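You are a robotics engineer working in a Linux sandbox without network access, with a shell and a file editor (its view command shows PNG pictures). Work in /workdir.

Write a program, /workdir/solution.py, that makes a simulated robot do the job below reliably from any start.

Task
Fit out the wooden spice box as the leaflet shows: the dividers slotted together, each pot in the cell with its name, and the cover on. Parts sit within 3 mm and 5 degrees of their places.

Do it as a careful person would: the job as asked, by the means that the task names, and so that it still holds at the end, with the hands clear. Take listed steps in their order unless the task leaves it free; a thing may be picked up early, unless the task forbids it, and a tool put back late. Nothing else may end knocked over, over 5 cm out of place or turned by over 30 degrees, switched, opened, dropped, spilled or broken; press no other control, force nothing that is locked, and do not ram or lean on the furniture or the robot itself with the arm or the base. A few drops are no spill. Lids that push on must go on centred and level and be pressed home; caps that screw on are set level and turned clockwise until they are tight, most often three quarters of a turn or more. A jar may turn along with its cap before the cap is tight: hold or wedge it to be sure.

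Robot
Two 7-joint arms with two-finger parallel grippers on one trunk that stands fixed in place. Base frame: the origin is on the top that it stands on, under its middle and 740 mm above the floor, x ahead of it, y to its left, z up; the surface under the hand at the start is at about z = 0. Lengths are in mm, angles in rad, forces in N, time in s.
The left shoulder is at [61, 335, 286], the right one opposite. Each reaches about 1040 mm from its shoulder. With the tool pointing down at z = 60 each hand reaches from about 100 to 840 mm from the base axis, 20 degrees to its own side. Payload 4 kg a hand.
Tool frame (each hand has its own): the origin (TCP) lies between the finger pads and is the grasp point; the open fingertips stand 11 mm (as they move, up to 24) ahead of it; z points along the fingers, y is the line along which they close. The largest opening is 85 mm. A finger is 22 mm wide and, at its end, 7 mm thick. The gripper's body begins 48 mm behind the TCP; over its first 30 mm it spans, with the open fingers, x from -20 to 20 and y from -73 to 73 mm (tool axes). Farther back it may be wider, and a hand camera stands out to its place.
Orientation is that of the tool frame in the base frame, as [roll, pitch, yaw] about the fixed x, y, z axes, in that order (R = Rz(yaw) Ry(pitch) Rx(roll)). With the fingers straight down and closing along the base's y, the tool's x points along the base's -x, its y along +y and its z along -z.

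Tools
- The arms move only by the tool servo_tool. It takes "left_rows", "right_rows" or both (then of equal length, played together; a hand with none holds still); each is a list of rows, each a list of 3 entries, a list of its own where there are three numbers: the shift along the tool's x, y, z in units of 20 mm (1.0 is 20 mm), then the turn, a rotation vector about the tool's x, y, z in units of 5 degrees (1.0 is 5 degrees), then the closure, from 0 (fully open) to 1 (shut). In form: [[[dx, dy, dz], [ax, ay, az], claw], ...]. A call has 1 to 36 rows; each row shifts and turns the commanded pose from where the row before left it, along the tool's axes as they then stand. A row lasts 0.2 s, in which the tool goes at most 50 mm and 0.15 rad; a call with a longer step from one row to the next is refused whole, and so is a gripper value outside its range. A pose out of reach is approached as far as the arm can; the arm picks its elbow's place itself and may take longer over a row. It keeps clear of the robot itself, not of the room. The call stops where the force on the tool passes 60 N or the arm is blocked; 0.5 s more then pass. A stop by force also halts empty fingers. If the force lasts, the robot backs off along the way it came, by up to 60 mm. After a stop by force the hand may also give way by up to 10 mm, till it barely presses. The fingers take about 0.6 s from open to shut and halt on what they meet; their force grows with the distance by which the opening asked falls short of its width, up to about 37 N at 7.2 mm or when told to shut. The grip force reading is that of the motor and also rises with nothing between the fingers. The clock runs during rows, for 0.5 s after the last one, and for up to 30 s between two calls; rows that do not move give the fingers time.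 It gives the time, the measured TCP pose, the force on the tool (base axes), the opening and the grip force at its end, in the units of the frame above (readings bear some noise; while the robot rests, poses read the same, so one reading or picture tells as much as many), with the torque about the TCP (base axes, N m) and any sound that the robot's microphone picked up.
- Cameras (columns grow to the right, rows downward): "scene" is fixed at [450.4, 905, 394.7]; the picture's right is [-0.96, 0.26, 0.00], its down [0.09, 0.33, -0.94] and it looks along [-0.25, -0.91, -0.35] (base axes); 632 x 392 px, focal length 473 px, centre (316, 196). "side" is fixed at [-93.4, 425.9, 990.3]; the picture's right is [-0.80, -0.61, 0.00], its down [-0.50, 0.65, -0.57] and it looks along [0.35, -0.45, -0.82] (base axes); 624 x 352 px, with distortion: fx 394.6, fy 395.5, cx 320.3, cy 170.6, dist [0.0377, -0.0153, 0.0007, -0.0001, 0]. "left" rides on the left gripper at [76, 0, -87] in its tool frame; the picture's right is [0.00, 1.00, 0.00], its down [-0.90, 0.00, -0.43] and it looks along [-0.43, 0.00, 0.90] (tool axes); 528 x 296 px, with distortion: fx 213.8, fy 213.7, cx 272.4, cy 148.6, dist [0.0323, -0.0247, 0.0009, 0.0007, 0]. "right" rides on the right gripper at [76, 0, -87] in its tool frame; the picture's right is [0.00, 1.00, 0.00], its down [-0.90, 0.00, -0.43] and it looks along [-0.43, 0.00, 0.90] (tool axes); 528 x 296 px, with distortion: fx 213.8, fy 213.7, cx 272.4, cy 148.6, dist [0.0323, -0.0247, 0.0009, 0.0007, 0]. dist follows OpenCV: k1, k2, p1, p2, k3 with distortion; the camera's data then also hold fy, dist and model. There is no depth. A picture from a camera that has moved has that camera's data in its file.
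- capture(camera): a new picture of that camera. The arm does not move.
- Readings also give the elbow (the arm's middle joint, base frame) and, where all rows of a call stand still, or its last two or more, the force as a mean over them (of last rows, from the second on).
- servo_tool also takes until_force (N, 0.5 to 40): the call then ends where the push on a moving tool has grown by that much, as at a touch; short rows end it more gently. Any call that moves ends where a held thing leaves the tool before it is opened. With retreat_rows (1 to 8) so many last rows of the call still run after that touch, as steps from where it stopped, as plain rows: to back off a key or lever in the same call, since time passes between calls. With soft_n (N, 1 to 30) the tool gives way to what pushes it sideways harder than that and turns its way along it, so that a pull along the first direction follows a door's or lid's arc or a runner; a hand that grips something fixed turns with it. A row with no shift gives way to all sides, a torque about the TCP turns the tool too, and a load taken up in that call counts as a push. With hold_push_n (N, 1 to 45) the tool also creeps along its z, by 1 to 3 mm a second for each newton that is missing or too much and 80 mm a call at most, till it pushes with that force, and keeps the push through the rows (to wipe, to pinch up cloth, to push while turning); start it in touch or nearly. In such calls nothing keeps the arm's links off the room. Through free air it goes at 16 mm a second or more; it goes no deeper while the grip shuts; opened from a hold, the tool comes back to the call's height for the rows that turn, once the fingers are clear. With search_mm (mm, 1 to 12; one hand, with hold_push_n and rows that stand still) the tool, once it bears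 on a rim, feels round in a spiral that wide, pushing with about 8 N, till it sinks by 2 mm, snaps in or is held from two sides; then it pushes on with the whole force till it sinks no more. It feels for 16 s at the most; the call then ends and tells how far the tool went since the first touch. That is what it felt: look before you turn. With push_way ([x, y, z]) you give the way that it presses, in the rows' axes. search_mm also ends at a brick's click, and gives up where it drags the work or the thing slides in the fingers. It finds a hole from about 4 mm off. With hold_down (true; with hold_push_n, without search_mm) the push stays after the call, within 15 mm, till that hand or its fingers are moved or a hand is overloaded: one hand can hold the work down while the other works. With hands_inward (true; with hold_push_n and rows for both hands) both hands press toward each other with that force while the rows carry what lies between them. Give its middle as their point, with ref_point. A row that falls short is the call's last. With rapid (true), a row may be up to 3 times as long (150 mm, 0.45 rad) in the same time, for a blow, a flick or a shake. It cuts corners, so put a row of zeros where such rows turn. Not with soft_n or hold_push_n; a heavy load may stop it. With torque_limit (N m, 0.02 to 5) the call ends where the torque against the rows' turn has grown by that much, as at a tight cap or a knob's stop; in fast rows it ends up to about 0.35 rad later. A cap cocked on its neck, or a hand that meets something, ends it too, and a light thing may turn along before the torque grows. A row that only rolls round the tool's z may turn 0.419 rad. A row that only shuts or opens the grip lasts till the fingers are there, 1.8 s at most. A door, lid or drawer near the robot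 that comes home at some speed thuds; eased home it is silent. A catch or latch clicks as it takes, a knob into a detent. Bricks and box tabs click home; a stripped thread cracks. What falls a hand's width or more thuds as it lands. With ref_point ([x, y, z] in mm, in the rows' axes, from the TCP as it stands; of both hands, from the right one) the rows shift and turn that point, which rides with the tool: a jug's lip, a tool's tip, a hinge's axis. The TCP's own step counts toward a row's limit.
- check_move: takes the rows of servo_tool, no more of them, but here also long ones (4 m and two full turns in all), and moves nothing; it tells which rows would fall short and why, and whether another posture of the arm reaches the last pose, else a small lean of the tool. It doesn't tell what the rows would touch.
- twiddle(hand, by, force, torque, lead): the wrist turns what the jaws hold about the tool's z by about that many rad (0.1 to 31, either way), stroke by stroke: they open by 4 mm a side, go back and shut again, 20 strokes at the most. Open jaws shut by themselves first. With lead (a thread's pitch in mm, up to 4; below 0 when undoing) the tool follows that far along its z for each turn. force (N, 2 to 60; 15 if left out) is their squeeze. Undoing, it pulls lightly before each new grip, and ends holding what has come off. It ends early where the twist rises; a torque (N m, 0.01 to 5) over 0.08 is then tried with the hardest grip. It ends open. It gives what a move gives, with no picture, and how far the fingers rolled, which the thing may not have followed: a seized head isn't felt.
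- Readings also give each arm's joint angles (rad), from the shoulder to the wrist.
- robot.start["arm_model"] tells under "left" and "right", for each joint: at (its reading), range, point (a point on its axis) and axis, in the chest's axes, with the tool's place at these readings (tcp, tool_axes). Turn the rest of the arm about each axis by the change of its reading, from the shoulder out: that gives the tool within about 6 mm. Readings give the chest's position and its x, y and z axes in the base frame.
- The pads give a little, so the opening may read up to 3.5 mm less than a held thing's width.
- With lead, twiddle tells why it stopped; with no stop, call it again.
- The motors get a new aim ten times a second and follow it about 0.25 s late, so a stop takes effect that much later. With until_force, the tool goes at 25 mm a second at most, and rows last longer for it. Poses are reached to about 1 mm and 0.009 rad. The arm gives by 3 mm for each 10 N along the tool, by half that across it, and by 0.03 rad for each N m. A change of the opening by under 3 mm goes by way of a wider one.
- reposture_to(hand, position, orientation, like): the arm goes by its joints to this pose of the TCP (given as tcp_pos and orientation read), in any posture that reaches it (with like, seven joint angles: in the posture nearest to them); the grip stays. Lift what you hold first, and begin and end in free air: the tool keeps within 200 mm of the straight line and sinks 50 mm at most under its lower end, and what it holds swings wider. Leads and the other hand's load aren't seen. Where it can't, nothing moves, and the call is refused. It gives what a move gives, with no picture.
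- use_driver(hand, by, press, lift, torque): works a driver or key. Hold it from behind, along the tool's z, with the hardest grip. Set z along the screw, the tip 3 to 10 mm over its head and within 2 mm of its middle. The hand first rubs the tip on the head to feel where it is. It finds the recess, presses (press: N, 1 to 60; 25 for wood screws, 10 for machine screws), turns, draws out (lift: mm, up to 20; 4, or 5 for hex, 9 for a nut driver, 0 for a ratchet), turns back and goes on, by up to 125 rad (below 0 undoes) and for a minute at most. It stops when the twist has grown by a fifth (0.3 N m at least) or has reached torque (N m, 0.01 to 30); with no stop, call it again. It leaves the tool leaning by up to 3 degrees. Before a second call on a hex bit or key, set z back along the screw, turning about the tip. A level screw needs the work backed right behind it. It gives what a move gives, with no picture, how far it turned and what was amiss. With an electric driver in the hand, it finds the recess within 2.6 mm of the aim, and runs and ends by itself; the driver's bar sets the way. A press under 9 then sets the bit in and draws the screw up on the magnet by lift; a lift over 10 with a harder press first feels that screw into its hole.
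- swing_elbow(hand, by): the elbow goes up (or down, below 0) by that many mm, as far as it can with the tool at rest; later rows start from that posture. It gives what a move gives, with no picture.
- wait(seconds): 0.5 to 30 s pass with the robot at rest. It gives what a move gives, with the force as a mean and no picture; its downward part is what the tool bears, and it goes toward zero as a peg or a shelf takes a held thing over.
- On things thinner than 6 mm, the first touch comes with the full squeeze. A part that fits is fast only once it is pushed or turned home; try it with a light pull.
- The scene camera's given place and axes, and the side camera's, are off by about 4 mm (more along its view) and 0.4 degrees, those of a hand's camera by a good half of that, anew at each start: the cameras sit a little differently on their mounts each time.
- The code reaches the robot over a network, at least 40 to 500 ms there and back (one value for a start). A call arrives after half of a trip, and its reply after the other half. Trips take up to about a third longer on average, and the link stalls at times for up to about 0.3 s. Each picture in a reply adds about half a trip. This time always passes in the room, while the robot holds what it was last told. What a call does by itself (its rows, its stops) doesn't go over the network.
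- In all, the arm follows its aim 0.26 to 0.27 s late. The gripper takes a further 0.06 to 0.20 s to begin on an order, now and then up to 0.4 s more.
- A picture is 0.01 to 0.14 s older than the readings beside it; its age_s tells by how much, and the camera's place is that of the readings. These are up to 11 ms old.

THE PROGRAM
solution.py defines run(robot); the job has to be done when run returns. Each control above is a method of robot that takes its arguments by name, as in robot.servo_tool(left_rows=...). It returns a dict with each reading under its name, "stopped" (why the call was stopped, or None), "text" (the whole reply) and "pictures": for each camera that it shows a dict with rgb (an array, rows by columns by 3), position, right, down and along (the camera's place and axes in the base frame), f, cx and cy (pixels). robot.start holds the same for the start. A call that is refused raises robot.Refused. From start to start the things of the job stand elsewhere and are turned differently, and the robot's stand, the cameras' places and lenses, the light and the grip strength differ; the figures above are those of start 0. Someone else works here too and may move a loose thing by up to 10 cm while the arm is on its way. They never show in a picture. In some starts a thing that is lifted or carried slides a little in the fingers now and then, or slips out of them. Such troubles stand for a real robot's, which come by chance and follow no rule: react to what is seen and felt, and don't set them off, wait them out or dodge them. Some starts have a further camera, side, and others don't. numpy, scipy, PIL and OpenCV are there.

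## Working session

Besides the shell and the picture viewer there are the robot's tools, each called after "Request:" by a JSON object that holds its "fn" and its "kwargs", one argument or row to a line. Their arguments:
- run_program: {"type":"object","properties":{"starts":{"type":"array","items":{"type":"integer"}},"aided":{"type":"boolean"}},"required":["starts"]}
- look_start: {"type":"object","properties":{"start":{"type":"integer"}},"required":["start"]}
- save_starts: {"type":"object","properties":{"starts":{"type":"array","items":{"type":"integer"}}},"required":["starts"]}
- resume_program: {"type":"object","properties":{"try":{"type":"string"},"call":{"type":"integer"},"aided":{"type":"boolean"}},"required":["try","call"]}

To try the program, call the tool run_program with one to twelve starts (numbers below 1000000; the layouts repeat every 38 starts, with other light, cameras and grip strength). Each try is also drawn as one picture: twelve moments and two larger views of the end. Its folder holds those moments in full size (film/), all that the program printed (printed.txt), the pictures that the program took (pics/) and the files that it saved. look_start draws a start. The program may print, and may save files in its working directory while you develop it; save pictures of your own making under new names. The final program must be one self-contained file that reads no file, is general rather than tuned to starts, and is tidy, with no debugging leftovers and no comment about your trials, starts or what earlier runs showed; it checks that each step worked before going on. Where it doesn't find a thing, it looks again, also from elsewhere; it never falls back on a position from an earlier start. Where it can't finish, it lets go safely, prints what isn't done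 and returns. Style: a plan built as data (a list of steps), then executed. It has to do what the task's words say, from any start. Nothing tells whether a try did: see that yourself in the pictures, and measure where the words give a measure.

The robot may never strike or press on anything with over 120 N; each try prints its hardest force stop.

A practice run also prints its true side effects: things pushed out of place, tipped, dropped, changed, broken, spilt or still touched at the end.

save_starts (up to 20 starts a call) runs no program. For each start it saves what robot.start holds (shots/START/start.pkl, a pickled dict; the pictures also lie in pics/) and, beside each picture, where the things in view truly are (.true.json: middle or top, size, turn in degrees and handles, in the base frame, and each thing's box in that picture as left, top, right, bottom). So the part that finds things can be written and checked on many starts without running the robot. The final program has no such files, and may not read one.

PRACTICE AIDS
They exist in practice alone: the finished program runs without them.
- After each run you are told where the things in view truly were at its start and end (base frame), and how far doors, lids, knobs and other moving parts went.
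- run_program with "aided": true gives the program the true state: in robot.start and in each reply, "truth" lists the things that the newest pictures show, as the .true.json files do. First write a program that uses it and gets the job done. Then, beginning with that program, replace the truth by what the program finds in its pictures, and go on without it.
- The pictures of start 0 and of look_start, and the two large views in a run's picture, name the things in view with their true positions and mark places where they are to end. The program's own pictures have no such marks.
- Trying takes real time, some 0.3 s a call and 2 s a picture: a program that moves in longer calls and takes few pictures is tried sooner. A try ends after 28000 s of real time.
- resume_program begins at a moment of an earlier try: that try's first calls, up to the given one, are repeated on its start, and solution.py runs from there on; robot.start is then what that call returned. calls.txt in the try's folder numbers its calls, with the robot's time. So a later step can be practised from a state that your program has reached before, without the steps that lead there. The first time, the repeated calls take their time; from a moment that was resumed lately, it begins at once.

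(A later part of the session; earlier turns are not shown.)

```bash
cd /workdir; ls; ls src tools hist; wc -l src/*; cat build.sh
```

```text
build.sh
hist
pics
runs
shots
solution.py
src
start0
tmp
tools
hist:
v1
v2
v3

src:
a_head.py
b_shapes.py
c_sight.py
d_search.py
dev_collect.py
dev_ins.py
dev_rec.py
e_arm.py
f_job.py

tools:
acc.py
c1.py
c2.py
dl.py
dry.py
dry2.py
dry3.py
dryall.sh
ed.py
f1.py
f2.py
f3.py
f4.py
f5.py
f6.py
g1.py
g2.py
g3.py
g4.py
g5.py
g6.py
g7.py
g8.py
h1.py
kin0.py
lib.py
m1.py
m2.py
m3.py
m4.py
m5.py
p1.py
p2.py
rl.py
sheet.py
tab.py
tab.txt
tab2.py
tr.sh
truth.py
v0.py
xlib.py
  124 src/a_head.py
  171 src/b_shapes.py
  240 src/c_sight.py
  228 src/d_search.py
   65 src/dev_collect.py
   62 src/dev_ins.py
   81 src/dev_rec.py
  301 src/e_arm.py
  649 src/f_job.py
 1921 total
#!/bin/bash
cd /workdir; cat src/[a-z]_*.py ${1:+src/dev_$1.py} > solution.py; python3 -c "import ast;ast.parse(open('solution.py').read())"; wc -l solution.py
```

```bash
cd /workdir; cat src/a_head.py src/b_shapes.py
```

```text
"""Fit out the spice box: slot the dividers in, set the six pots in their cells, put the cover on.

Everything is found with the hand cameras. Poses are 4 x 4 matrices in the base frame, lengths
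are in mm and angles in rad. The job is the list PLAN at the end of this file.
"""
import copy
import itertools
from collections import namedtuple

import cv2
import numpy as np
from scipy.ndimage import gaussian_filter1d, maximum_filter
from scipy.optimize import linear_sum_assignment
from scipy.spatial.transform import Rotation

# ---------------------------------------------------------------------------------------------
# The parts. The frames of the box, the cover and the pots lie in the middle of their undersides,
# that of a divider in the middle of its top edge; x runs along the long side or the lettering.
# ---------------------------------------------------------------------------------------------
BOX_OUTER, BOX_LIP, BOX_INNER = (103.8, 71.8), (98.25, 66.25), (94.1, 62.1)     # half sizes
FLOOR_Z, SHOULDER_Z, GUIDE_Z, LIP_Z = 8.5, 30.7, 33.7, 37.7
DOT_RADIUS, DOT_OFFSET = 12.2, -0.95
DIVIDER_HEIGHT, DIVIDER_THICKNESS, NOTCH, CROSSING = 25.6, 4.0, 5.8, 32.0
DIVIDER_HALF = {"long": 93.2, "short": 61.2}
BOARD_Z = 12.0
RACK_TOP = BOARD_Z + DIVIDER_HEIGHT
POT_RADIUS, JAR_RADIUS, WINDOW_RADIUS = 24.5, 23.8, 20.9
POT_HEIGHT, LID_HEIGHT = 47.5, 11.3
COVER_TOP, COVER_WINDOW, COVER_INNER = (103.4, 71.4), (88.3, 56.4), (99.5, 67.2)
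COVER_BAR, COVER_HEIGHT, COVER_REST = 8.85, 34.0, 7.0           # it may rest on the edge of a board
KNOB_RADIUS, KNOB_FOOT, KNOB_TOP = 10.8, 45.0, 57.2
LEAFLET_HALF, LEAFLET_SLOPE, LEAFLET_LEAN = 210.0, 306.0, np.radians(30)
CELLS = {"turmeric": (-64.0, 32.0), "chilli": (0.0, 32.0), "cardamom": (64.0, 32.0),
         "salt": (-64.0, -32.0), "mustard": (0.0, -32.0), "cumin": (64.0, -32.0)}


class Trouble(Exception):
    """A step did not go as planned."""


class Lost(Trouble):
    """A thing has to be looked for."""


class Dropped(Lost):
    """The fingers don't hold what they should."""


# ---------------------------------------------------------------------------------------------
# Geometry
# ---------------------------------------------------------------------------------------------
DEG = np.pi / 180
DOWN = np.diag([-1.0, 1.0, -1.0, 1.0])


def shift(x=0.0, y=0.0, z=0.0):
    pose = np.eye(4)
    pose[:3, 3] = x, y, z
    return pose


def turn(x=0.0, y=0.0, z=0.0):
    pose = np.eye(4)
    pose[:3, :3] = cv2.Rodrigues(np.array([x, y, z], float))[0]
    return pose


def twist(six):
    """The pose of a shift and a rotation vector."""
    return shift(*six[:3]) @ turn(*six[3:])


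def untwist(pose):
    return np.r_[pose[:3, 3], Rotation.from_matrix(pose[:3, :3]).as_rotvec()]


def inverse(pose):
    return np.linalg.inv(pose)


def carry(pose, points):
    return np.asarray(points, float) @ pose[:3, :3].T + pose[:3, 3]


def unit(vectors):
    return vectors / (np.linalg.norm(vectors, axis=-1, keepdims=True) + 1e-12)


def wrap(angle):
    return (angle + np.pi) % (2 * np.pi) - np.pi


def yaw_of(pose):
    return np.arctan2(pose[1, 0], pose[0, 0])


def tilt_of(pose):
    return np.arccos(np.clip(pose[2, 2], -1, 1))


def flat(x, y, z, yaw):
    return shift(x, y, z) @ turn(z=yaw)


def pointing_down(point, yaw, lean=0.0):
    """A tool pose; a positive lean swings the fingers toward the camera's side."""
    return flat(*point, yaw) @ DOWN @ turn(y=lean)


def heading(tool):
    """The turn about the vertical of one or more tool poses, which may lean."""
    return np.arctan2(-tool[..., 1, 0] - tool[..., 0, 1], tool[..., 1, 1] - tool[..., 0, 0])


def yaw_and_swing(tool):
    """Split a tool's orientation into its turn about the vertical and its lean."""
    yaw = heading(tool)
    return yaw, untwist(DOWN @ turn(z=-yaw) @ tool)[3:]


def grid(*axes):
    return np.stack(np.meshgrid(*axes, indexing="ij"), -1).reshape(-1, len(axes))


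# ---------------------------------------------------------------------------------------------
# Shapes: what the cameras should see, and what the hands must not hit
# ---------------------------------------------------------------------------------------------
MATERIALS = ["table", "board", "walnut", "beech", "paper", "brass", *CELLS]


def cuboid(material, x, y, z):
    return MATERIALS.index(material), False, np.array([x, y, z], float)


def disc(material, radius, z, x=0.0, y=0.0):
    return MATERIALS.index(material), True, np.array([(x - radius, x + radius), (y - radius, y + radius), z])


def frame(material, outer, inner, z):
    """Four cuboids round a rectangular opening."""
    return ([cuboid(material, (-outer[0], outer[0]), sorted((s * inner[1], s * outer[1])), z) for s in (-1, 1)]
            + [cuboid(material, sorted((s * inner[0], s * outer[0])), (-inner[1], inner[1]), z) for s in (-1, 1)])


class Shape:
    """Cuboids and upright cylinders, square to the shape's own axes."""

    def __init__(self, solids):
        self.material, self.round, spans = map(np.array, zip(*solids))
        self.middle, self.half = spans.mean(-1), np.ptp(spans, axis=-1) / 2
        self.low, self.high = spans[..., 0].min(0), spans[..., 1].max(0)
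        points, tangents = [], []
        for middle, half, is_round in zip(self.middle, self.half, self.round):
            if is_round:
                angles = np.linspace(0, 2 * np.pi, 40, endpoint=False)
                for end in (-1, 1)[int(half[2] < 1):]:
                    points += [middle + half * [np.cos(a), np.sin(a), end] for a in angles]
                    tangents += [[-np.sin(a), np.cos(a), 0] for a in angles]
                continue
            for axis, ends in itertools.product(range(3), grid([-1, 1], [-1, 1])):
                count = max(int(half[axis] / 2), 2)
                shares = (np.arange(count) + 0.5) * 2 / count - 1
                points += [middle + half * np.insert(ends * 1.0, axis, share) for share in shares]
                tangents += [np.eye(3)[axis]] * count
        self.points, self.tangents = np.array(points), np.array(tangents)

    def edges(self, eye):
        """Points and directions of all edges, with the cylinders' outlines as seen from eye."""
        points, tangents = [self.points], [self.tangents]
        for middle, half in zip(self.middle[self.round], self.half[self.round]):
            out = (eye - middle)[:2]
            count = int(half[2] / 1.5)
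            if count and np.hypot(*out) > half[0]:
                sides = np.arctan2(out[1], out[0]) + np.arccos(half[0] / np.hypot(*out)) * np.array([-1, 1])
                angle, share = grid(sides, (np.arange(count) + 0.5) * 2 / count - 1).T
                points.append(middle + half * np.c_[np.cos(angle), np.sin(angle), share])
                tangents.append(np.tile([0.0, 0.0, 1.0], (2 * count, 1)))
        return np.vstack(points), np.vstack(tangents)

    def cast(self, eye, rays):
        """Where rays from eye first meet the shape: distance in ray lengths, material, flat faces' normal."""
        start = (eye - self.middle)[:, None]
        rays = np.where(np.abs(rays) < 1e-9, 1e-9, rays)
        centre, spread = -start / rays, self.half[:, None] / np.abs(rays)
        across = (rays[:, :2] ** 2).sum(-1)
        nearest = -(start[self.round, :, :2] * rays[:, :2]).sum(-1) / across
        chord = nearest ** 2 - ((start[self.round, :, :2] ** 2).sum(-1) - self.half[self.round, :1] ** 2) / across
        centre[self.round, :, :2] = nearest[..., None]
        spread[self.round, :, :2] = (np.sign(chord) * np.sqrt(np.abs(chord)))[..., None]
        enter = (centre - spread).max(-1)
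        enter[(enter > (centre + spread).min(-1)) | (enter < 0)] = np.inf
        solid, each = enter.argmin(0), np.arange(len(rays))
        normal = -np.eye(3)[(centre - spread)[solid, each].argmax(-1)] * np.sign(rays)
        normal[self.round[solid], :2] = 0
        return enter[solid, each], self.material[solid], normal

    def distance(self, points):
        """How far points lie from the shape; far ones are measured from the cuboid round it."""
        def beyond(over):
            return np.linalg.norm(np.maximum(over, 0), axis=-1) + np.minimum(over.max(-1), 0)
        rough = beyond(np.maximum(self.low - points, points - self.high))
        offset = points[rough < 70][:, None] - self.middle
        over = np.abs(offset) - self.half
        over[:, self.round, 0] = np.linalg.norm(offset[:, self.round, :2], axis=-1) - self.half[self.round, 0]
        over[:, self.round, 1] = -np.inf
        rough[rough < 70] = beyond(over).min(-1)
        return rough


def box_shape():
    solids = frame("walnut", BOX_OUTER, BOX_INNER, (0, SHOULDER_Z))
    solids += frame("walnut", BOX_LIP, BOX_INNER, (SHOULDER_Z, LIP_Z))
    long, wide = BOX_INNER
    solids.append(cuboid("paper", (-long, long), (-wide, wide), (0, FLOOR_Z)))
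    solids += [disc(name, DOT_RADIUS, (FLOOR_Z, FLOOR_Z + 0.05), x, y + DOT_OFFSET)
               for name, (x, y) in CELLS.items() if name != "salt"]
    for end, side in grid([-1, 1], [-1, 1]):
        beside = np.sort(side * np.array([2.5, 6.5]))
        solids.append(cuboid("beech", sorted((end * (long - 5), end * long)), beside, (FLOOR_Z, GUIDE_Z)))
        solids += [cuboid("beech", x + beside, sorted((end * (wide - 5), end * wide)), (FLOOR_Z, GUIDE_Z))
                   for x in (-CROSSING, CROSSING)]
    return Shape(solids)


def divider_shape(half, notches, notched):
    """A strip with notches at these x, cut into the span of heights called notched."""
    thick, cuts = (-DIVIDER_THICKNESS / 2, DIVIDER_THICKNESS / 2), [x + s * NOTCH / 2 for x in notches for s in (-1, 1)]
    whole = (-DIVIDER_HEIGHT, notched[0]) if notched[1] == 0 else (notched[1], 0)
    return Shape([cuboid("beech", (-half, half), thick, whole)]
                 + [cuboid("beech", x, thick, notched) for x in np.reshape([-half, *cuts, half], (-1, 2))])


def pot_shape(name):
    return Shape([disc(name, JAR_RADIUS, (0, POT_HEIGHT - LID_HEIGHT)),
                  disc("brass", POT_RADIUS, (POT_HEIGHT - LID_HEIGHT, POT_HEIGHT)),
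                  disc(name, WINDOW_RADIUS, (POT_HEIGHT, POT_HEIGHT + 0.1))])


def cover_shape():
    top = (COVER_HEIGHT - 5, COVER_HEIGHT)
    return Shape(frame("walnut", BOX_OUTER, COVER_INNER, (0, top[0]))
                 + frame("walnut", COVER_TOP, COVER_WINDOW, top)
                 + [cuboid("walnut", (-COVER_WINDOW[0], COVER_WINDOW[0]), (-COVER_BAR, COVER_BAR), top),
                    disc("brass", 7.5, (COVER_HEIGHT, KNOB_FOOT)),
                    disc("brass", KNOB_RADIUS, (KNOB_FOOT, KNOB_TOP))])


SHAPES = {"box": box_shape(), "cover": cover_shape(),
          "long": divider_shape(DIVIDER_HALF["long"], (-CROSSING, CROSSING), (-DIVIDER_HEIGHT / 2, 0)),
          "short": divider_shape(DIVIDER_HALF["short"], (0,), (-DIVIDER_HEIGHT, -DIVIDER_HEIGHT / 2)),
          "leaflet": Shape([cuboid("paper", (-LEAFLET_HALF, LEAFLET_HALF), (0, 2), (0, LEAFLET_SLOPE))]),
          "stand": Shape([cuboid("paper", (-LEAFLET_HALF, LEAFLET_HALF), (z * np.tan(LEAFLET_LEAN), 200), (0, z))
                          for z in (40, 120, 200)]),
          **{name: pot_shape(name) for name in CELLS}}


class Thing:
    def __init__(self, kind, pose):
        self.kind, self.pose = kind, pose

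    @property
    def shape(self):
        return SHAPES[self.kind]

    @property
    def middle(self):
        return carry(self.pose, (self.shape.low + self.shape.high) / 2)

    @property
    def corners(self):
        """The eight corners round each of its solids."""
        return carry(self.pose, self.shape.middle[:, None] + self.shape.half[:, None] * grid(*[(-1, 1)] * 3))

    def distance(self, points):
        return self.shape.distance(carry(inverse(self.pose), points))


def cast(things, eye, rays):
    """Distance, material, upward share of the normal and thing's number for each ray; -1 is no thing."""
    depth, material = np.full(len(rays), np.inf), np.zeros(len(rays), int)
    upward, owner = np.ones(len(rays)), np.full(len(rays), -1)
    for number, thing in enumerate(things):
        start, ways = carry(inverse(thing.pose), eye), rays @ thing.pose[:3, :3]
        low, high = thing.shape.low, thing.shape.high
        miss = np.linalg.norm(np.cross(unit(ways), (low + high) / 2 - start), axis=-1)
        near = np.flatnonzero(miss < np.linalg.norm(high - low) / 2)
        if len(near):
            far, stuff, normal = thing.shape.cast(start, ways[near])
            first = far < depth[near]
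            near = near[first]
            depth[near], material[near], owner[near] = far[first], stuff[first], number
            upward[near] = normal[first] @ thing.pose[2, :3]
    return depth, material, upward, owner
```

```bash
cd /workdir; cat src/e_arm.py
```

```text
# ---------------------------------------------------------------------------------------------
# Room to move: solids measured against a hand made of balls
# ---------------------------------------------------------------------------------------------
def capsule(start, end, radius):
    """The distance function of a rod with round ends."""
    start, along = np.array(start, float), np.subtract(end, start)

    def distance(points):
        share = np.clip((points - start) @ along / (along @ along), 0, 1)
        return np.linalg.norm(points - start - share[..., None] * along, axis=-1) - radius
    return distance


def wall(normal, offset):
    return lambda points: offset - points @ np.array(normal, float)


def hand_balls(gap):
    """Fingers, links, body, camera and wrist as rows of x, y, z, radius, margins included."""
    tip = fingertip(gap)
    balls = [(x, side * (gap / 2 + r), tip - back, r)
             for side in (-1, 1) for x in (-7.5, 0, 7.5)
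             for back, r in ((4, 4), (10, 4.5), (17, 5.5), (25, 7), (34, 9))]
    balls += [(0, side * (gap / 2 + out), z, 24)
              for side in (-1, 1) for out, z in ((10, -42), (14, -60), (0, -75))]
    balls += [(0, 0, -70, 26), (0, 0, -105, 48), (0, 0, -145, 58), (0, 0, -200, 56),
              (0, 0, -255, 56), (0, 0, -310, 64)]
    balls += [(84, 0, -100, 34), (55, 0, -125, 34), (-45, 0, -130, 32),
              (55, -25, -175, 34), (55, 25, -175, 34)]
    return np.array(balls, float)


# ---------------------------------------------------------------------------------------------
# An arm
# ---------------------------------------------------------------------------------------------
OPEN = 85.0
ROW_MM, ROW_RAD, MAX_ROWS = 45.0, 0.14, 34
GRID_MM, GRID_RAD = 1.0, 0.5 * DEG              # the finest steps that the arm takes
SAFE_Z = 85.0                                   # nothing loose on the table is higher
HIGH_Z = 330.0                                  # from here up, an arm may change its posture
CAMERA_AT = np.array([76.0, 0.0, -87.0])
HOMES = {"left": pointing_down((300, 100, 430), 90 * DEG), "right": pointing_down((350, -524, 430), 90 * DEG)}


class Arm:
    def __init__(self, robot, side):
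        self.robot, self.side = robot, side
        self.reading = robot.start
        self.opening = OPEN
        self.load = np.zeros((0, 4))            # balls round what is held, in the tool frame
        self.eye = Eye()
        model = robot.start["arm_model"][side]
        points = np.vstack([model["point"], model["tcp"]]) + robot.start["chest position"]
        self.shoulder = np.r_[points[0, :2], points[1, 2]]
        links = np.diff(points[[1, 3, 5, 7]], axis=0)
        self.upper, self.fore, self.hand = np.linalg.norm(links, axis=1)
        self.signs = np.ones(7)
        self.signs[::2] = np.sign((np.array(model["axis"])[::2] * np.vstack([[0, 0, 1], links])).sum(1))

    # -- readings --
    @property
    def pose(self):
        pose = shift(*self.reading[self.side + "_tcp_pos"])
        pose[:3, :3] = Rotation.from_euler("xyz", self.reading[self.side + "_orientation"]).as_matrix()
        return pose

    @property
    def gap(self):
        return self.reading[self.side + "_finger_gap"]

    @property
    def force(self):
        return np.array(self.reading[self.side + "_ft_force"])

    @property
    def angles(self):
        return np.array(self.reading[self.side + "_joint angles"])

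    @property
    def wound(self):
        """Whether the shoulder or the wrist has turned over, or the roll is at its end."""
        return min(self.angles[[1, 5]]) < -0.3 or (np.abs(self.angles[[2, 4, 6]]) > [1.25, 1.9, 2.98]).any()

    def solids(self, pose=None, margin=0):
        """This arm, as it stands or at a pose, as something that the other one has to keep away from."""
        elbow = self.reading[self.side + "_elbow"] if pose is None else self.elbow(self.wrist(pose))
        pose = self.pose if pose is None else pose
        return [capsule(start, end, radius + margin) for start, end, radius in (
            (self.shoulder, elbow, 65), (elbow, self.wrist(pose), 65), (self.wrist(pose), carry(pose, [0, 0, -40]), 80),
            (carry(pose, CAMERA_AT), carry(pose, [0, 0, -150]), 45))]

    # -- kinematics, with the elbow up --
    def wrist(self, pose):
        return pose[..., :3, 3] - self.hand * pose[..., :3, 2]

    def bearing(self, point):
        return np.arctan2(point[..., 1] - self.shoulder[1], point[..., 0] - self.shoulder[0])

    def bend(self, wrist):
        """Shoulder and elbow angles that bring the wrist to these points."""
        out = wrist - self.shoulder
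        span = np.linalg.norm(out, axis=-1)
        elbow = np.arccos(np.clip((span ** 2 - self.upper ** 2 - self.fore ** 2)
                                  / (2 * self.upper * self.fore), -1, 1))
        lift = np.arccos(out[..., 2] / span) - np.arctan2(self.fore * np.sin(elbow),
                                                          self.upper + self.fore * np.cos(elbow))
        return lift, elbow

    def elbow(self, wrist):
        lift = self.bend(wrist)[0][..., None]
        outward = unit((wrist - self.shoulder) * [1, 1, 0])
        return self.shoulder + self.upper * (np.sin(lift) * outward + np.cos(lift) * [0, 0, 1])

    def wrist_angles(self, poses):
        """The forearm's turn, the fold between it and the tool, and the tool's roll."""
        wrist = self.wrist(poses)
        ahead, aside = unit(wrist - self.elbow(wrist)), unit(np.cross([0, 0, 1], wrist - self.shoulder))
        rest = np.stack([np.cross(aside, ahead), aside, ahead], -2) @ poses[..., :3, :3]
        return (np.arctan2(rest[..., 1, 2], rest[..., 0, 2]), np.arccos(np.clip(rest[..., 2, 2], -1, 1)),
                np.arctan2(-rest[..., 2, 1], rest[..., 2, 0]))

    def roll(self, poses):
        """The tool's roll from the middle of its range, counted as a turn about the upward vertical."""
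        return -self.wrist_angles(poses)[2]

    def joints(self, pose):
        wrist = self.wrist(pose)
        lift, elbow = self.bend(wrist)
        return self.signs * [self.bearing(wrist), lift, 0, elbow, *self.wrist_angles(pose)]

    def reaches(self, poses, spare=0.0):
        """Which of these poses keep the joints short of their ends and the wrist bent, with so much to spare."""
        wrist = self.wrist(poses)
        elbow, (forearm, fold, roll) = self.bend(wrist)[1], self.wrist_angles(poses)
        return ((elbow > 0.35 + spare) & (elbow < 2.5 - spare / 3) & (fold > 0.2 + spare / 2) & (fold < 1.98 - spare)
                & (np.abs(self.bearing(wrist)) < 2.0 - spare) & (np.abs(forearm) < 1.7 - 2 * spare)
                & (np.abs(roll) < 2.95 - 2.5 * spare))

    @property
    def balls(self):
        return np.vstack([hand_balls(self.gap), self.load])

    def room(self, poses, solids, balls):
        """The least clearance from the solids of these balls and the forearm at each pose."""
        centres = np.einsum("nij,kj->nki", poses[:, :3, :3], balls[:, :3]) + poses[:, None, :3, 3]
        wrist = self.wrist(poses)
        forearm = [wrist + share * (self.elbow(wrist) - wrist) for share in (0.3, 0.65, 1.0)]
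        centres = np.concatenate([centres, np.stack(forearm, 1)], 1)
        radii = np.r_[balls[:, 3], 60, 60, 70]
        return np.min([(solid(centres) - radii).min(1) for solid in solids], axis=0)

    def costs(self, stations, solids, gap, least=0.0):
        """How awkward it is to pass each column of these poses; infinite without the least room."""
        costs = np.full(len(stations[0]), np.inf)
        able = np.all([self.reaches(poses, 0.12) for poses in stations], 0)
        room = np.full(len(costs), np.inf)
        for poses in stations:
            if able.any():
                room[able] = np.minimum(room[able], self.room(poses[able], solids, hand_balls(gap)))
                able &= room > least
        poses = stations[0][able]
        lean, elbow = np.arccos(np.clip(-poses[:, 2, 2], -1, 1)), self.bend(self.wrist(poses))[1]
        _, fold, roll = self.wrist_angles(poses)
        costs[able] = (8 * lean + 0.1 * roll ** 2 + np.interp(room[able], [-10, 0, 10], [20, 1.5, 0])
                       + 3 * np.maximum(np.abs(elbow - 1.5) - 0.7, 0) + 3 * np.maximum(0.45 - fold, 0))
        return costs

    # -- paths --
    def sweep(self, start, end, round_base):
        """Poses from start to end, straight or round the arm's base, turning the way the wrist can."""
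        ends = []
        for pose in (start, end):
            wrist, (yaw, swing) = self.wrist(pose), yaw_and_swing(pose)
            bearing = self.bearing(wrist)
            place = [bearing, np.hypot(*(wrist - self.shoulder)[:2]), pose[2, 3]] if round_base else pose[:3, 3]
            rough = bearing + np.pi + self.roll(pose)
            ends.append(np.r_[place, rough + wrap(yaw - rough), swing])
        poses = []
        for state in np.linspace(*ends, 25):
            pose = flat(*state[:4]) @ DOWN @ turn(*state[4:])
            if round_base:
                pose[:2, 3] = (self.shoulder[:2] + self.hand * pose[:2, 2]
                               + state[1] * np.array([np.cos(state[0]), np.sin(state[0])]))
            poses.append(pose)
        return poses

    def route(self, start, end, solids):
        """The lowest clear path between two poses that passes over all loose things, or None."""
        balls = self.balls
        ends = self.room(np.array([start, end]), solids, balls)
        lowest = np.array([(carry(pose, balls[:, :3])[:, 2] - balls[:, 3]).min() for pose in (start, end)])
        for height in SAFE_Z + np.array([0, 30, 70, 120, 180, 250]):
            rise, fall = np.maximum(height - lowest, 0)
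            for round_base in (False, True):
                poses = np.array([shift(z=z) @ start for z in np.linspace(0, rise, 8)]
                                 + self.sweep(shift(z=rise) @ start, shift(z=fall) @ end, round_base)
                                 + [shift(z=z) @ end for z in np.linspace(fall, 0, 8)])
                away = np.linalg.norm(poses[:, None, :3, 3] - [start[:3, 3], end[:3, 3]], axis=-1)
                needed = np.minimum(12, (ends - 1 + 0.15 * np.maximum(away - 40, 0)).min(1))
                if (self.room(poses, solids, balls) >= needed).all() and self.reaches(poses[away.min(1) > 25]).all():
                    return poses
        return None

    def detour(self, start, end, solids):
        """A clear path by way of a pose in free air, or None."""
        rng = np.random.default_rng(0)
        choices = self.sweep(start, end, True)[::12] + [pointing_down(pose[:3, 3], heading(pose)) for pose in (start, end)]
        for spread, near in zip(np.linspace(20, 200, 100), itertools.cycle(choices)):
            via = shift(*rng.normal(0, spread, 2), max(190 - near[2, 3], 0) + rng.uniform(0, 80)) @ near
            if self.costs([via[None]], solids, self.gap)[0] < np.inf:
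                legs = self.route(start, via, solids), self.route(via, end, solids)
                if legs[0] is not None and legs[1] is not None:
                    return np.concatenate(legs)
        return None

    # -- moves --
    def rows(self, steps):
        claw = float(np.clip(1 - self.opening / OPEN, 0, 1))
        return [[(step[:3] / 20).tolist(), (step[3:] / (5 * DEG)).tolist(), claw] for step in steps]

    def send(self, steps, **options):
        """Play steps given in the tool's axes; return why the call was stopped, if it was."""
        self.reading = self.robot.servo_tool(**{self.side + "_rows": self.rows(steps)}, **options)
        return self.reading["stopped"]

    @staticmethod
    def paced(poses, speed):
        """Steps along the poses that keep within a row's limits and start and end gently."""
        parts = np.array([untwist(inverse(a) @ b) for a, b in zip(poses, poses[1:])])
        effort = np.r_[0, np.cumsum(1e-9 + np.maximum(np.linalg.norm(parts[:, :3], axis=1) / ROW_MM,
                                                      np.linalg.norm(parts[:, 3:], axis=1) / ROW_RAD))]
        count = int(np.ceil(effort[-1] / speed)) + 1
        pace = np.minimum(np.minimum(np.arange(count), np.arange(count)[::-1]) + 1, 2)
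        marks = [poses[0]]
        for at in np.cumsum(pace) / pace.sum() * effort[-1]:
            k = min(np.searchsorted(effort, at) - 1, len(parts) - 1)
            marks.append(poses[k] @ twist(parts[k] * (at - effort[k]) / (effort[k + 1] - effort[k])))
        return [untwist(inverse(a) @ b) for a, b in zip(marks, marks[1:])]

    def follow(self, poses, speed=1.0):
        steps = self.paced(poses, speed) + [np.zeros(6)]
        for first in range(0, len(steps), MAX_ROWS):
            stopped = self.send(steps[first:first + MAX_ROWS])
            if stopped:
                raise Trouble(f"the {self.side} arm was stopped: {stopped}")

    def at(self, pose, mm=8.0, angle=2.5 * DEG):
        error = untwist(inverse(pose) @ self.pose)
        return np.linalg.norm(error[:3]) < mm and np.linalg.norm(error[3:]) < angle

    def go(self, pose, solids):
        """Travel through free air to a pose, and see that the arm gets there in its usual posture."""
        for attempt in range(3):
            if self.pose[2, 3] > HIGH_Z and abs(self.angles[2]) > 0.3:
                self.straighten(self.pose)
            poses = self.route(self.pose, pose, solids)
            if poses is None:
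                poses = self.detour(self.pose, pose, solids)
            if poses is None:
                raise Trouble(f"the {self.side} arm has no clear way")
            self.follow(poses, 0.8 if len(self.load) else 1.0)
            sag = self.elbow(self.wrist(self.pose))[2] - self.reading[self.side + "_elbow"][2]
            if sag > 45 and self.angles[1] > 0:
                self.reading = self.robot.swing_elbow(hand=self.side, by=float(sag))
            if self.at(pose) and (attempt or not self.wound):
                return
            if self.wound:
                self.go_home()
        raise Trouble(f"the {self.side} arm fell short")

    def go_home(self):
        """From any posture: straight up, in toward the shoulder, and by the joints to the arm's home."""
        start = self.pose
        raised = shift(z=max(HIGH_Z - start[2, 3], 0)) @ start
        out = raised[:2, 3] - self.shoulder[:2]
        self.follow([start, raised, shift(*-unit(out) * max(np.hypot(*out) - 350, 0), 380 - raised[2, 3]) @ raised])
        self.straighten(HOMES[self.side])

    def slide(self, pose, speed=0.6):
        """Go straight to a nearby pose."""
        self.follow([self.pose, pose], speed)

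    def step(self, way, rotation=(0, 0, 0), rows=1, rest=1, **options):
        """Shift and turn the tool, along the base's axes, in equal rows; then stand still for some."""
        into = self.pose[:3, :3].T
        return self.send([np.r_[into @ way, into @ rotation] / rows] * rows + [np.zeros(6)] * rest, **options)

    def straighten(self, pose):
        """Go by the joints to a pose in free air, with the elbow up and the wrist unwound."""
        self.reading = self.robot.reposture_to(
            hand=self.side, position=pose[:3, 3].tolist(), like=self.joints(pose).tolist(),
            orientation=Rotation.from_matrix(pose[:3, :3]).as_euler("xyz").tolist())

    def set_opening(self, opening):
        self.opening = opening
        self.send([np.zeros(6)])

    def look(self):
        return View(self.robot.capture(camera=self.side)["pictures"][self.side], self.eye, self.pose, self.gap)
```

```bash
cd /workdir; sed -n 1,340p src/f_job.py
```

```text
# ---------------------------------------------------------------------------------------------
# How the parts are held
# ---------------------------------------------------------------------------------------------
# width: between the pads; opening: to come and go; aim: height over its place at which a part is
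# lined up; gates: heights at which it has to be free of touch; press: the force that seats it;
# slack: how far over its place it may seem to be when it is down.
Handling = namedtuple("Handling", "width opening aim gates press slack")
DIVIDER = Handling(DIVIDER_THICKNESS, 15, 33, (27, 23), 8, 2.5)
POT = Handling(2 * POT_RADIUS, 58, 6, (), 5, 7)
HANDLING = {"long": DIVIDER, "short": DIVIDER, "cover": Handling(2 * KNOB_RADIUS, 44, 11, (4,), 10, 2.5),
            **dict.fromkeys(CELLS, POT)}
HOVER, NEAR = 100.0, 28.0                       # how far back from a grip the hand stops to look
SLIPS = ((0, 2, 0), (0, 8, 0), (6, 0, 0), (-6, 0, 0), (0, 0, 12), (0, 0, -12), (0, 0, 25), (0, 0, -25))  # x, z, degrees
STEEP_LEANS = range(-60, 61, 15)
IN_GUIDES = np.array([0.1, 0.2, 8, 0.003, 0.08, 0.002])     # how far a slotted divider may give, in its own axes
IN_HAND = np.array([4, 1, 2, 0.01, 0.05, 0.02])             # how far a part may give, in the tool's axes


def grips_of(kind, leans):
    """Tool poses in a part's frame; the tool may lean about the line along which the fingers close."""
    grips = []
    for lean in np.array(leans) * DEG:
        if kind in DIVIDER_HALF:
            yaws, touch, beyond = (0, 180), (-18, 0, -9), 7 - 9 * abs(np.sin(lean))
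        elif kind == "cover":
            yaws, touch, beyond = range(0, 360, 30), (0, 0, KNOB_TOP - 7), 10 - 9 * abs(np.sin(lean))
        else:
            yaws, touch, beyond = range(0, 360, 15), (0, 0, POT_HEIGHT / 2 + 16 * np.cos(lean)), 5.5
        grips += [turn(z=yaw * DEG) @ shift(*touch) @ DOWN @ turn(y=lean)
                  @ shift(z=beyond - fingertip(HANDLING[kind].width)) for yaw in yaws]
    return np.array(grips)


def balls_round(thing):
    """Balls that fill a thing, as rows of x, y, z, radius."""
    low, high = thing.shape.low, thing.shape.high
    if thing.kind in CELLS:
        return np.c_[carry(thing.pose, np.vstack([ring(16, 10, 8), ring(16, 38, 8)])), np.full(16, 10)]
    radius = 13.0
    axes = [np.linspace(a + radius, b - radius, int((b - a) / 24) + 1) if b - a > 2 * radius else [(a + b) / 2]
            for a, b in zip(low, high)]
    centres = carry(thing.pose, grid(*axes[:2], axes[2][:1]))
    return np.c_[centres, np.full(len(centres), radius)]


# ---------------------------------------------------------------------------------------------
# What is where
# ---------------------------------------------------------------------------------------------
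PARKED = {"left": pointing_down((440, -45, 700), 135 * DEG, 60 * DEG), "right": HOMES["right"]}
LOOKOUTS = [[("right", pointing_down((350, -224, 430), 90 * DEG)),
             ("right", pointing_down((350, -600, 430), 90 * DEG, -25 * DEG)), ("right", HOMES["right"]),
             ("left", HOMES["left"]), ("left", pointing_down((300, 170, 440), 90 * DEG, -20 * DEG))],
            [("right", pointing_down((520, -560, 380), 150 * DEG)), ("right", pointing_down((230, -600, 380), 0)),
             ("right", pointing_down((280, -100, 380), 180 * DEG)),
             ("left", pointing_down((300, 330, 400), 180 * DEG))]]
KINDS = {"box": "box", "cover": "cover", "long divider": "long", "left divider": "short", "right divider": "short",
         **{name: name for name in CELLS}}


class Scene:
    """The two arms and what they know of the things on the table."""

    def __init__(self, robot):
        self.robot = robot
        self.arms = {side: Arm(robot, side) for side in ("left", "right")}
        self.things = {}
        self.placed = {}                        # poses in the box's frame of the parts that are in it
        self.held = self.grip = None            # the name of what the working arm holds; its pose in the tool frame
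        self.arm = self.arms["right"]
        self.table = None                       # the chart of the last survey
        self.surveyed = False
        self.fixed = [wall([0, 0, -1], -BOARD_Z), capsule([0, 0, 0], [0, 0, 40], 70),
                      capsule([0, 0, 80], [-200, 0, 900], 45)]
        self.fixed += [capsule(arm.shoulder * [1, 1, 0], arm.shoulder, 52) for arm in self.arms.values()]

    def others(self, name):
        return [thing for other, thing in self.things.items() if other != name]

    def solids(self, but=None):
        return self.fixed + [thing.distance for name, thing in self.things.items() if name not in (but, self.held)]

    def partner(self, arm):
        return self.arms["left" if arm.side == "right" else "right"]

    def obstacles(self, arm, but=None):
        """What an arm has to avoid once the other one is parked."""
        return self.solids(but) + self.partner(arm).solids(PARKED[self.partner(arm).side], 25)

    # -- getting about --
    def rise(self):
        """Bring both hands from wherever they start to above everything."""
        for side in ("right", "left"):
            self.arm = self.arms[side]
            self.arm.go_home()

    def go(self, pose):
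        self.arm.go(pose, self.solids() + self.partner(self.arm).solids())

    def use(self, arm):
        """Make this the working arm, with the other one out of its way."""
        if arm is not self.arm and not self.arm.at(PARKED[self.arm.side]):
            self.go(PARKED[self.arm.side])
        self.arm = arm

    def look_at(self, point, height=200, slant=0.55, roll=None, arms=None, away=0):
        """Look at a point from so high over it and at this slant, with the camera so far away from where it is."""
        poses = np.array([pointing_down(point, yaw * DEG, lean * DEG) @ shift(*[slant * height, 0, -height] - CAMERA_AT)
                          for yaw in range(0, 360, 20) for lean in (0, -20, 20, -40, 40)])
        moved = np.linalg.norm((poses - self.arm.pose)[:, :3] @ np.r_[CAMERA_AT, 1], axis=-1)
        options = []
        for arm in arms or self.arms.values():
            costs = arm.costs([poses], self.obstacles(arm), arm.gap) + 2 * (arm is not self.arm)
            costs += 0.7 * np.abs(arm.roll(poses) - (arm.roll(arm.pose) if roll is None else roll))
            costs += 0.15 * np.maximum(away - moved, 0)
            options += [(costs[k], arm, poses[k]) for k in np.argsort(costs)[:3] if np.isfinite(costs[k])]
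        for _, arm, pose in sorted(options, key=lambda option: option[0]):
            self.use(arm)
            if arms is None:
                self.calibrate()
            try:
                self.go(pose)
                return arm.look()
            except Trouble as trouble:
                print(trouble)
        raise Trouble(f"no camera gets to see the place {np.round(point)}")

    def look_again(self, point, height=200):
        """Look at a point from another side than the working hand's camera does now."""
        roll = self.arm.roll(self.arm.pose)
        return self.look_at(point, height, roll=roll - np.copysign(0.85, roll), arms=[self.arm], away=80)

    def calibrate(self):
        """Learn how the working arm's camera sits, from looks at the box from several sides."""
        arm, box, views = self.arm, self.things["box"], []
        if arm.eye.calibrated:
            return
        way = np.sign(arm.roll(arm.pose)) or 1.0
        for height, slant, roll in ((200, 0.3, 1.5), (200, 0.75, 0), (140, 0.35, 0), (180, 0.3, -1.5)):
            before = box.middle
            views.append(self.look_at(before, height, slant, way * roll, [arm]))
            self.find("box", views[-1])
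            box.pose = flat(*box.pose[:2, 3], 0, yaw_of(box.pose))
            if len(views) > 1 and np.linalg.norm(box.middle - before) > 14:
                raise Trouble("the box has moved")
        if fit(box, views, self.others("box"), reaches=(10, 7, 4, 2.5, 2), calibrate=arm.eye) < 0.5:
            arm.eye.correction = np.eye(4)
            raise Trouble("the looks at the box don't agree")
        arm.eye.calibrated = True

    # -- finding things --
    def survey(self):
        """Look over the whole table and find all that isn't in the box."""
        views = []
        for lookouts in LOOKOUTS:
            for side, pose in sorted(lookouts, key=lambda lookout: lookout[0] != self.arm.side):
                try:
                    self.use(self.arms[side])
                    self.go(pose)
                    views.append(self.arm.look())
                except Trouble as trouble:
                    print(trouble)
            try:
                self.take_stock(views)
                self.surveyed = True
                return
            except Lost as lost:
                print(lost)
        raise Trouble("not all things were found")

    def take_stock(self, views):
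        def chart():
            seen = [thing for name, thing in found.items() if name == "leaflet" or thing.kind in DIVIDER_HALF]
            return Chart([view.without(seen) for view in views], (450, -110), (540, 790), 4)

        def best(name, pattern, yaws, least=0.5):
            score, pose = chart().best(pattern, yaws * DEG)
            if score < least:
                raise Lost(f"the {name} is not in sight")
            return pose

        found = {}
        if "leaflet" not in self.things:
            foot = best("leaflet", leaflet_pattern(), np.arange(-165, -14, 1.5), 0.7)
            self.fixed += [wall(*back_wall(chart(), foot)), Thing("stand", foot).distance]
            self.things["leaflet"] = Thing("leaflet", foot @ turn(x=-LEAFLET_LEAN))
        found["leaflet"] = self.things["leaflet"]
        found["cover"] = Thing("cover", best("cover", COVER_PATTERN, np.arange(0, 180, 5)) @ shift(z=COVER_REST))
        if "box" in self.things and np.linalg.norm((found["cover"].middle - self.things["box"].middle)[:2]) < 70:
            found["box"] = self.things["box"]
            found["cover"].pose[2, 3] = SHOULDER_Z + 4
        else:
            found["box"] = Thing("box", best("box", self.box_pattern(), np.arange(0, 360, 6)))
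        found.update({name: Thing(KINDS[name], found["box"].pose @ pose) for name, pose in self.placed.items()})
        for name, kind in KINDS.items():
            if kind in DIVIDER_HALF and name not in found:
                pose = best(name, divider_pattern(kind, RACK_TOP), np.arange(0, 180, 3))
                found[name] = Thing(kind, pose @ shift(z=RACK_TOP))
        self.table = chart()
        self.things.update(found)
        self.take_stock_of_pots(views, pot_places(self.table, found.values()))

    def take_stock_of_pots(self, views, places):
        """Look closely at the likely places till all loose pots are found, and give them their names."""
        names = [name for name in CELLS if name not in self.placed]
        known = [thing for name, thing in self.things.items() if name not in names]
        places = [place for place in places if min(solid(np.r_[place, 40]) for solid in self.fixed) > 15]
        pots, close = [], []
        for place in places[:len(names) + 3]:
            if len(pots) == len(names) or any(np.linalg.norm(pot.middle[:2] - place) < 35 for pot in pots):
                continue
            close.append(self.look_at(np.r_[place, 30]))
            found = [(*find_pot(close[-1], place, known + pots), close[-1])]
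            if found[0][1] < 0.6:
                close.append(self.look_again(np.r_[place, 30]))
                found.append((*find_pot(close[-1], place, known + pots), close[-1]))
            pot, share, pot.view = max(found, key=lambda entry: entry[1])
            if share > 0.42:
                pots.append(pot)
        if len(pots) < len(names):
            raise Lost("a pot is not in sight")
        scores = [[spice_scores(pot.pose, views + close)[name] for name in names] for pot in pots]
        for row, column in zip(*linear_sum_assignment(np.log(np.reshape(scores, (len(pots),) * 2) + 0.02), True)):
            self.things[names[column]] = Thing(names[column], pots[row].pose)
            self.turn_to_label(self.things[names[column]], pots[row].view)

    @staticmethod
    def turn_to_label(pot, view):
        """Turn a pot's frame to its lettering, where that can be read."""
        if tilt_of(pot.pose) < 50 * DEG:
            angle, clearness = read_label(pot, [view])
            if clearness > 0.42:
                pot.pose = pot.pose @ turn(z=angle)

    def box_pattern(self):
        parts = [Thing("box", np.eye(4))] + [Thing(KINDS[name], pose) for name, pose in self.placed.items()]
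        return [part for part in pattern_of(parts) if part[0] not in ("beech", "brass", "salt")]

    def refine(self, name, view, reaches=(4, 2.5, 2), least=0.0):
        """Correct a thing's pose from a view, unless less than a share of its edges fit; give that share."""
        thing, others = copy.copy(self.things[name]), self.others(name)
        if name in CELLS:
            thing, share = fit_pot(name, [thing.pose], view, others, reaches)
        else:
            level = name != "cover" and view.eye.calibrated
            share = fit(thing, [view], others, ON_TABLE if level else PROPPED, reaches)
        if share >= least:
            self.move(name, thing.pose)
        return share

    def move(self, name, pose):
        """Note a thing's new pose; the box takes along what is in it."""
        self.things[name].pose = pose
        if name == "box":
            for part, place in self.placed.items():
                self.things[part].pose = pose @ place

    def locate_pot(self, name, view):
        pot, others = self.things[name], self.others(name)
        if self.refine(name, view, (7, 4, 2.5, 2), least=0.5) < 0.5:
            places = pot_places(Chart([view.without([self.things["leaflet"]])], pot.middle[:2], 170, 3), others)
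            for found, share in (find_pot(view, place, others, name) for place in places[:2]):
                unmoved = np.linalg.norm(found.middle - pot.middle) < 10
                if share > 0.3 and unmoved or share > 0.45 and spice_scores(found.pose, [view])[name] > 0.1:
                    pot.pose = found.pose
                    break
            else:
                raise Lost(f"the {name} is not where it was")
        self.turn_to_label(pot, view)

    def locate(self, name, view):
        """Find a thing in a close view, though it may have been moved by a hand's width."""
        if name in CELLS:
            return self.locate_pot(name, view)
        thing = self.things[name]
        before = thing.pose
        fits = [(self.refine(name, view, (6, 4, 2.5, 2)), thing.pose)]
        if fits[0][0] < 0.65 or thing.kind in DIVIDER_HALF:
            pattern = (self.box_pattern() if name == "box" else COVER_PATTERN if name == "cover"
                       else divider_pattern(thing.kind, before[2, 3]))
            alike = [other for other in self.others(name) if {thing.kind, other.kind} <= set(DIVIDER_HALF)]
            hidden = alike + [self.things[other] for other in (self.held, "leaflet") if other not in (None, "cover")]
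            guess = Chart([view.without(hidden)], before[:2, 3], 240, 3).best(
                pattern, yaw_of(before) + np.arange(-45, 46, 3) * DEG)[1]
            self.move(name, shift(z=COVER_REST if name == "cover" else before[2, 3]) @ guess)
            fits.append((self.refine(name, view, (12, 8, 5, 3, 2)), thing.pose))
        share, pose = max(fits, key=lambda entry: entry[0])
        self.move(name, pose if share > 0.45 else before)
        if share <= 0.45:
            raise Lost(f"the {name} is not where it was")

    def find(self, name, view):
        """Locate a thing in a view, or else from higher up and another side."""
        try:
            self.locate(name, view)
        except Lost:
            self.locate(name, self.look_again(self.things[name].middle, 290))


# ---------------------------------------------------------------------------------------------
# The work
# ---------------------------------------------------------------------------------------------
class Job(Scene):
    def __init__(self, robot):
        super().__init__(robot)
        self.origin = None                      # where the held part came from
        self.tried, self.failed = None, []      # the tool pose being worked at; those at which trouble came up

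    # -- choosing --
    def costs(self, arm, name, poses, least=0.0):
        """How awkward it is to take or leave a part at each of these tool poses."""
        costs = arm.costs([poses, poses @ shift(z=-NEAR), poses @ shift(z=-HOVER), shift(z=SAFE_Z) @ poses],
                          self.obstacles(arm, but=name), HANDLING[KINDS[name]].opening, least)
        for pose in self.failed:
            costs += 5 * (np.abs(poses - pose)[:, :3] < [0.3, 0.3, 0.3, 50]).all((1, 2))
        return costs

    def choose(self, name, goals, leans=range(-30, 31, 10), least=0.0):
        """The arm, grip and goal with which a part is moved most easily, or None."""
        grips, options = grips_of(KINDS[name], leans), []
        picks = self.things[name].pose @ grips
        for arm in self.arms.values():
            costs = self.costs(arm, name, picks, least) + 1.0 * (not arm.eye.calibrated)
            costs += 0.3 * np.abs(arm.roll(picks) - arm.roll(arm.pose)) if arm is self.arm else 1.5
            costs += 1.5 * np.abs(grips[:, 1, 1]) * (name == "cover") + 2 * (name in CELLS and arm.side == "left")
            good = np.argsort(costs)[:min(np.isfinite(costs).sum(), 50)]
            for goal in goals if len(good) else ():
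                total = costs[good] + self.costs(arm, name, goal @ grips[good])
                options.append((total.min(), arm, grips[good[total.argmin()]], goal))
        best = min(options, key=lambda option: option[0], default=(np.inf,))
        return best[1:] if np.isfinite(best[0]) else None

    def free_spots(self, name):
        """Level poses on bare table with room round them, some near the right arm's base and some far from it."""
        bare = (self.table.map("table", 0) > 0.5).astype(np.uint8)
        margin = self.table.cell * cv2.distanceTransform(cv2.medianBlur(bare, 5), cv2.DIST_L2, 3)[::6, ::6].ravel()
        points = np.c_[self.table.places[::6, ::6].reshape(-1, 2), np.full(len(margin), 30)][margin > 42]
        room = np.min([solid(points) for solid in self.solids(but=name)[1:]], 0)
        reach = np.linalg.norm((points - self.arms["right"].shoulder)[:, :2], axis=-1)
        costs = 0.3 * np.linalg.norm(points - self.things["box"].middle, axis=-1) + 4 * np.maximum(120 - room, 0)
        spots, free = [], room > 50
```

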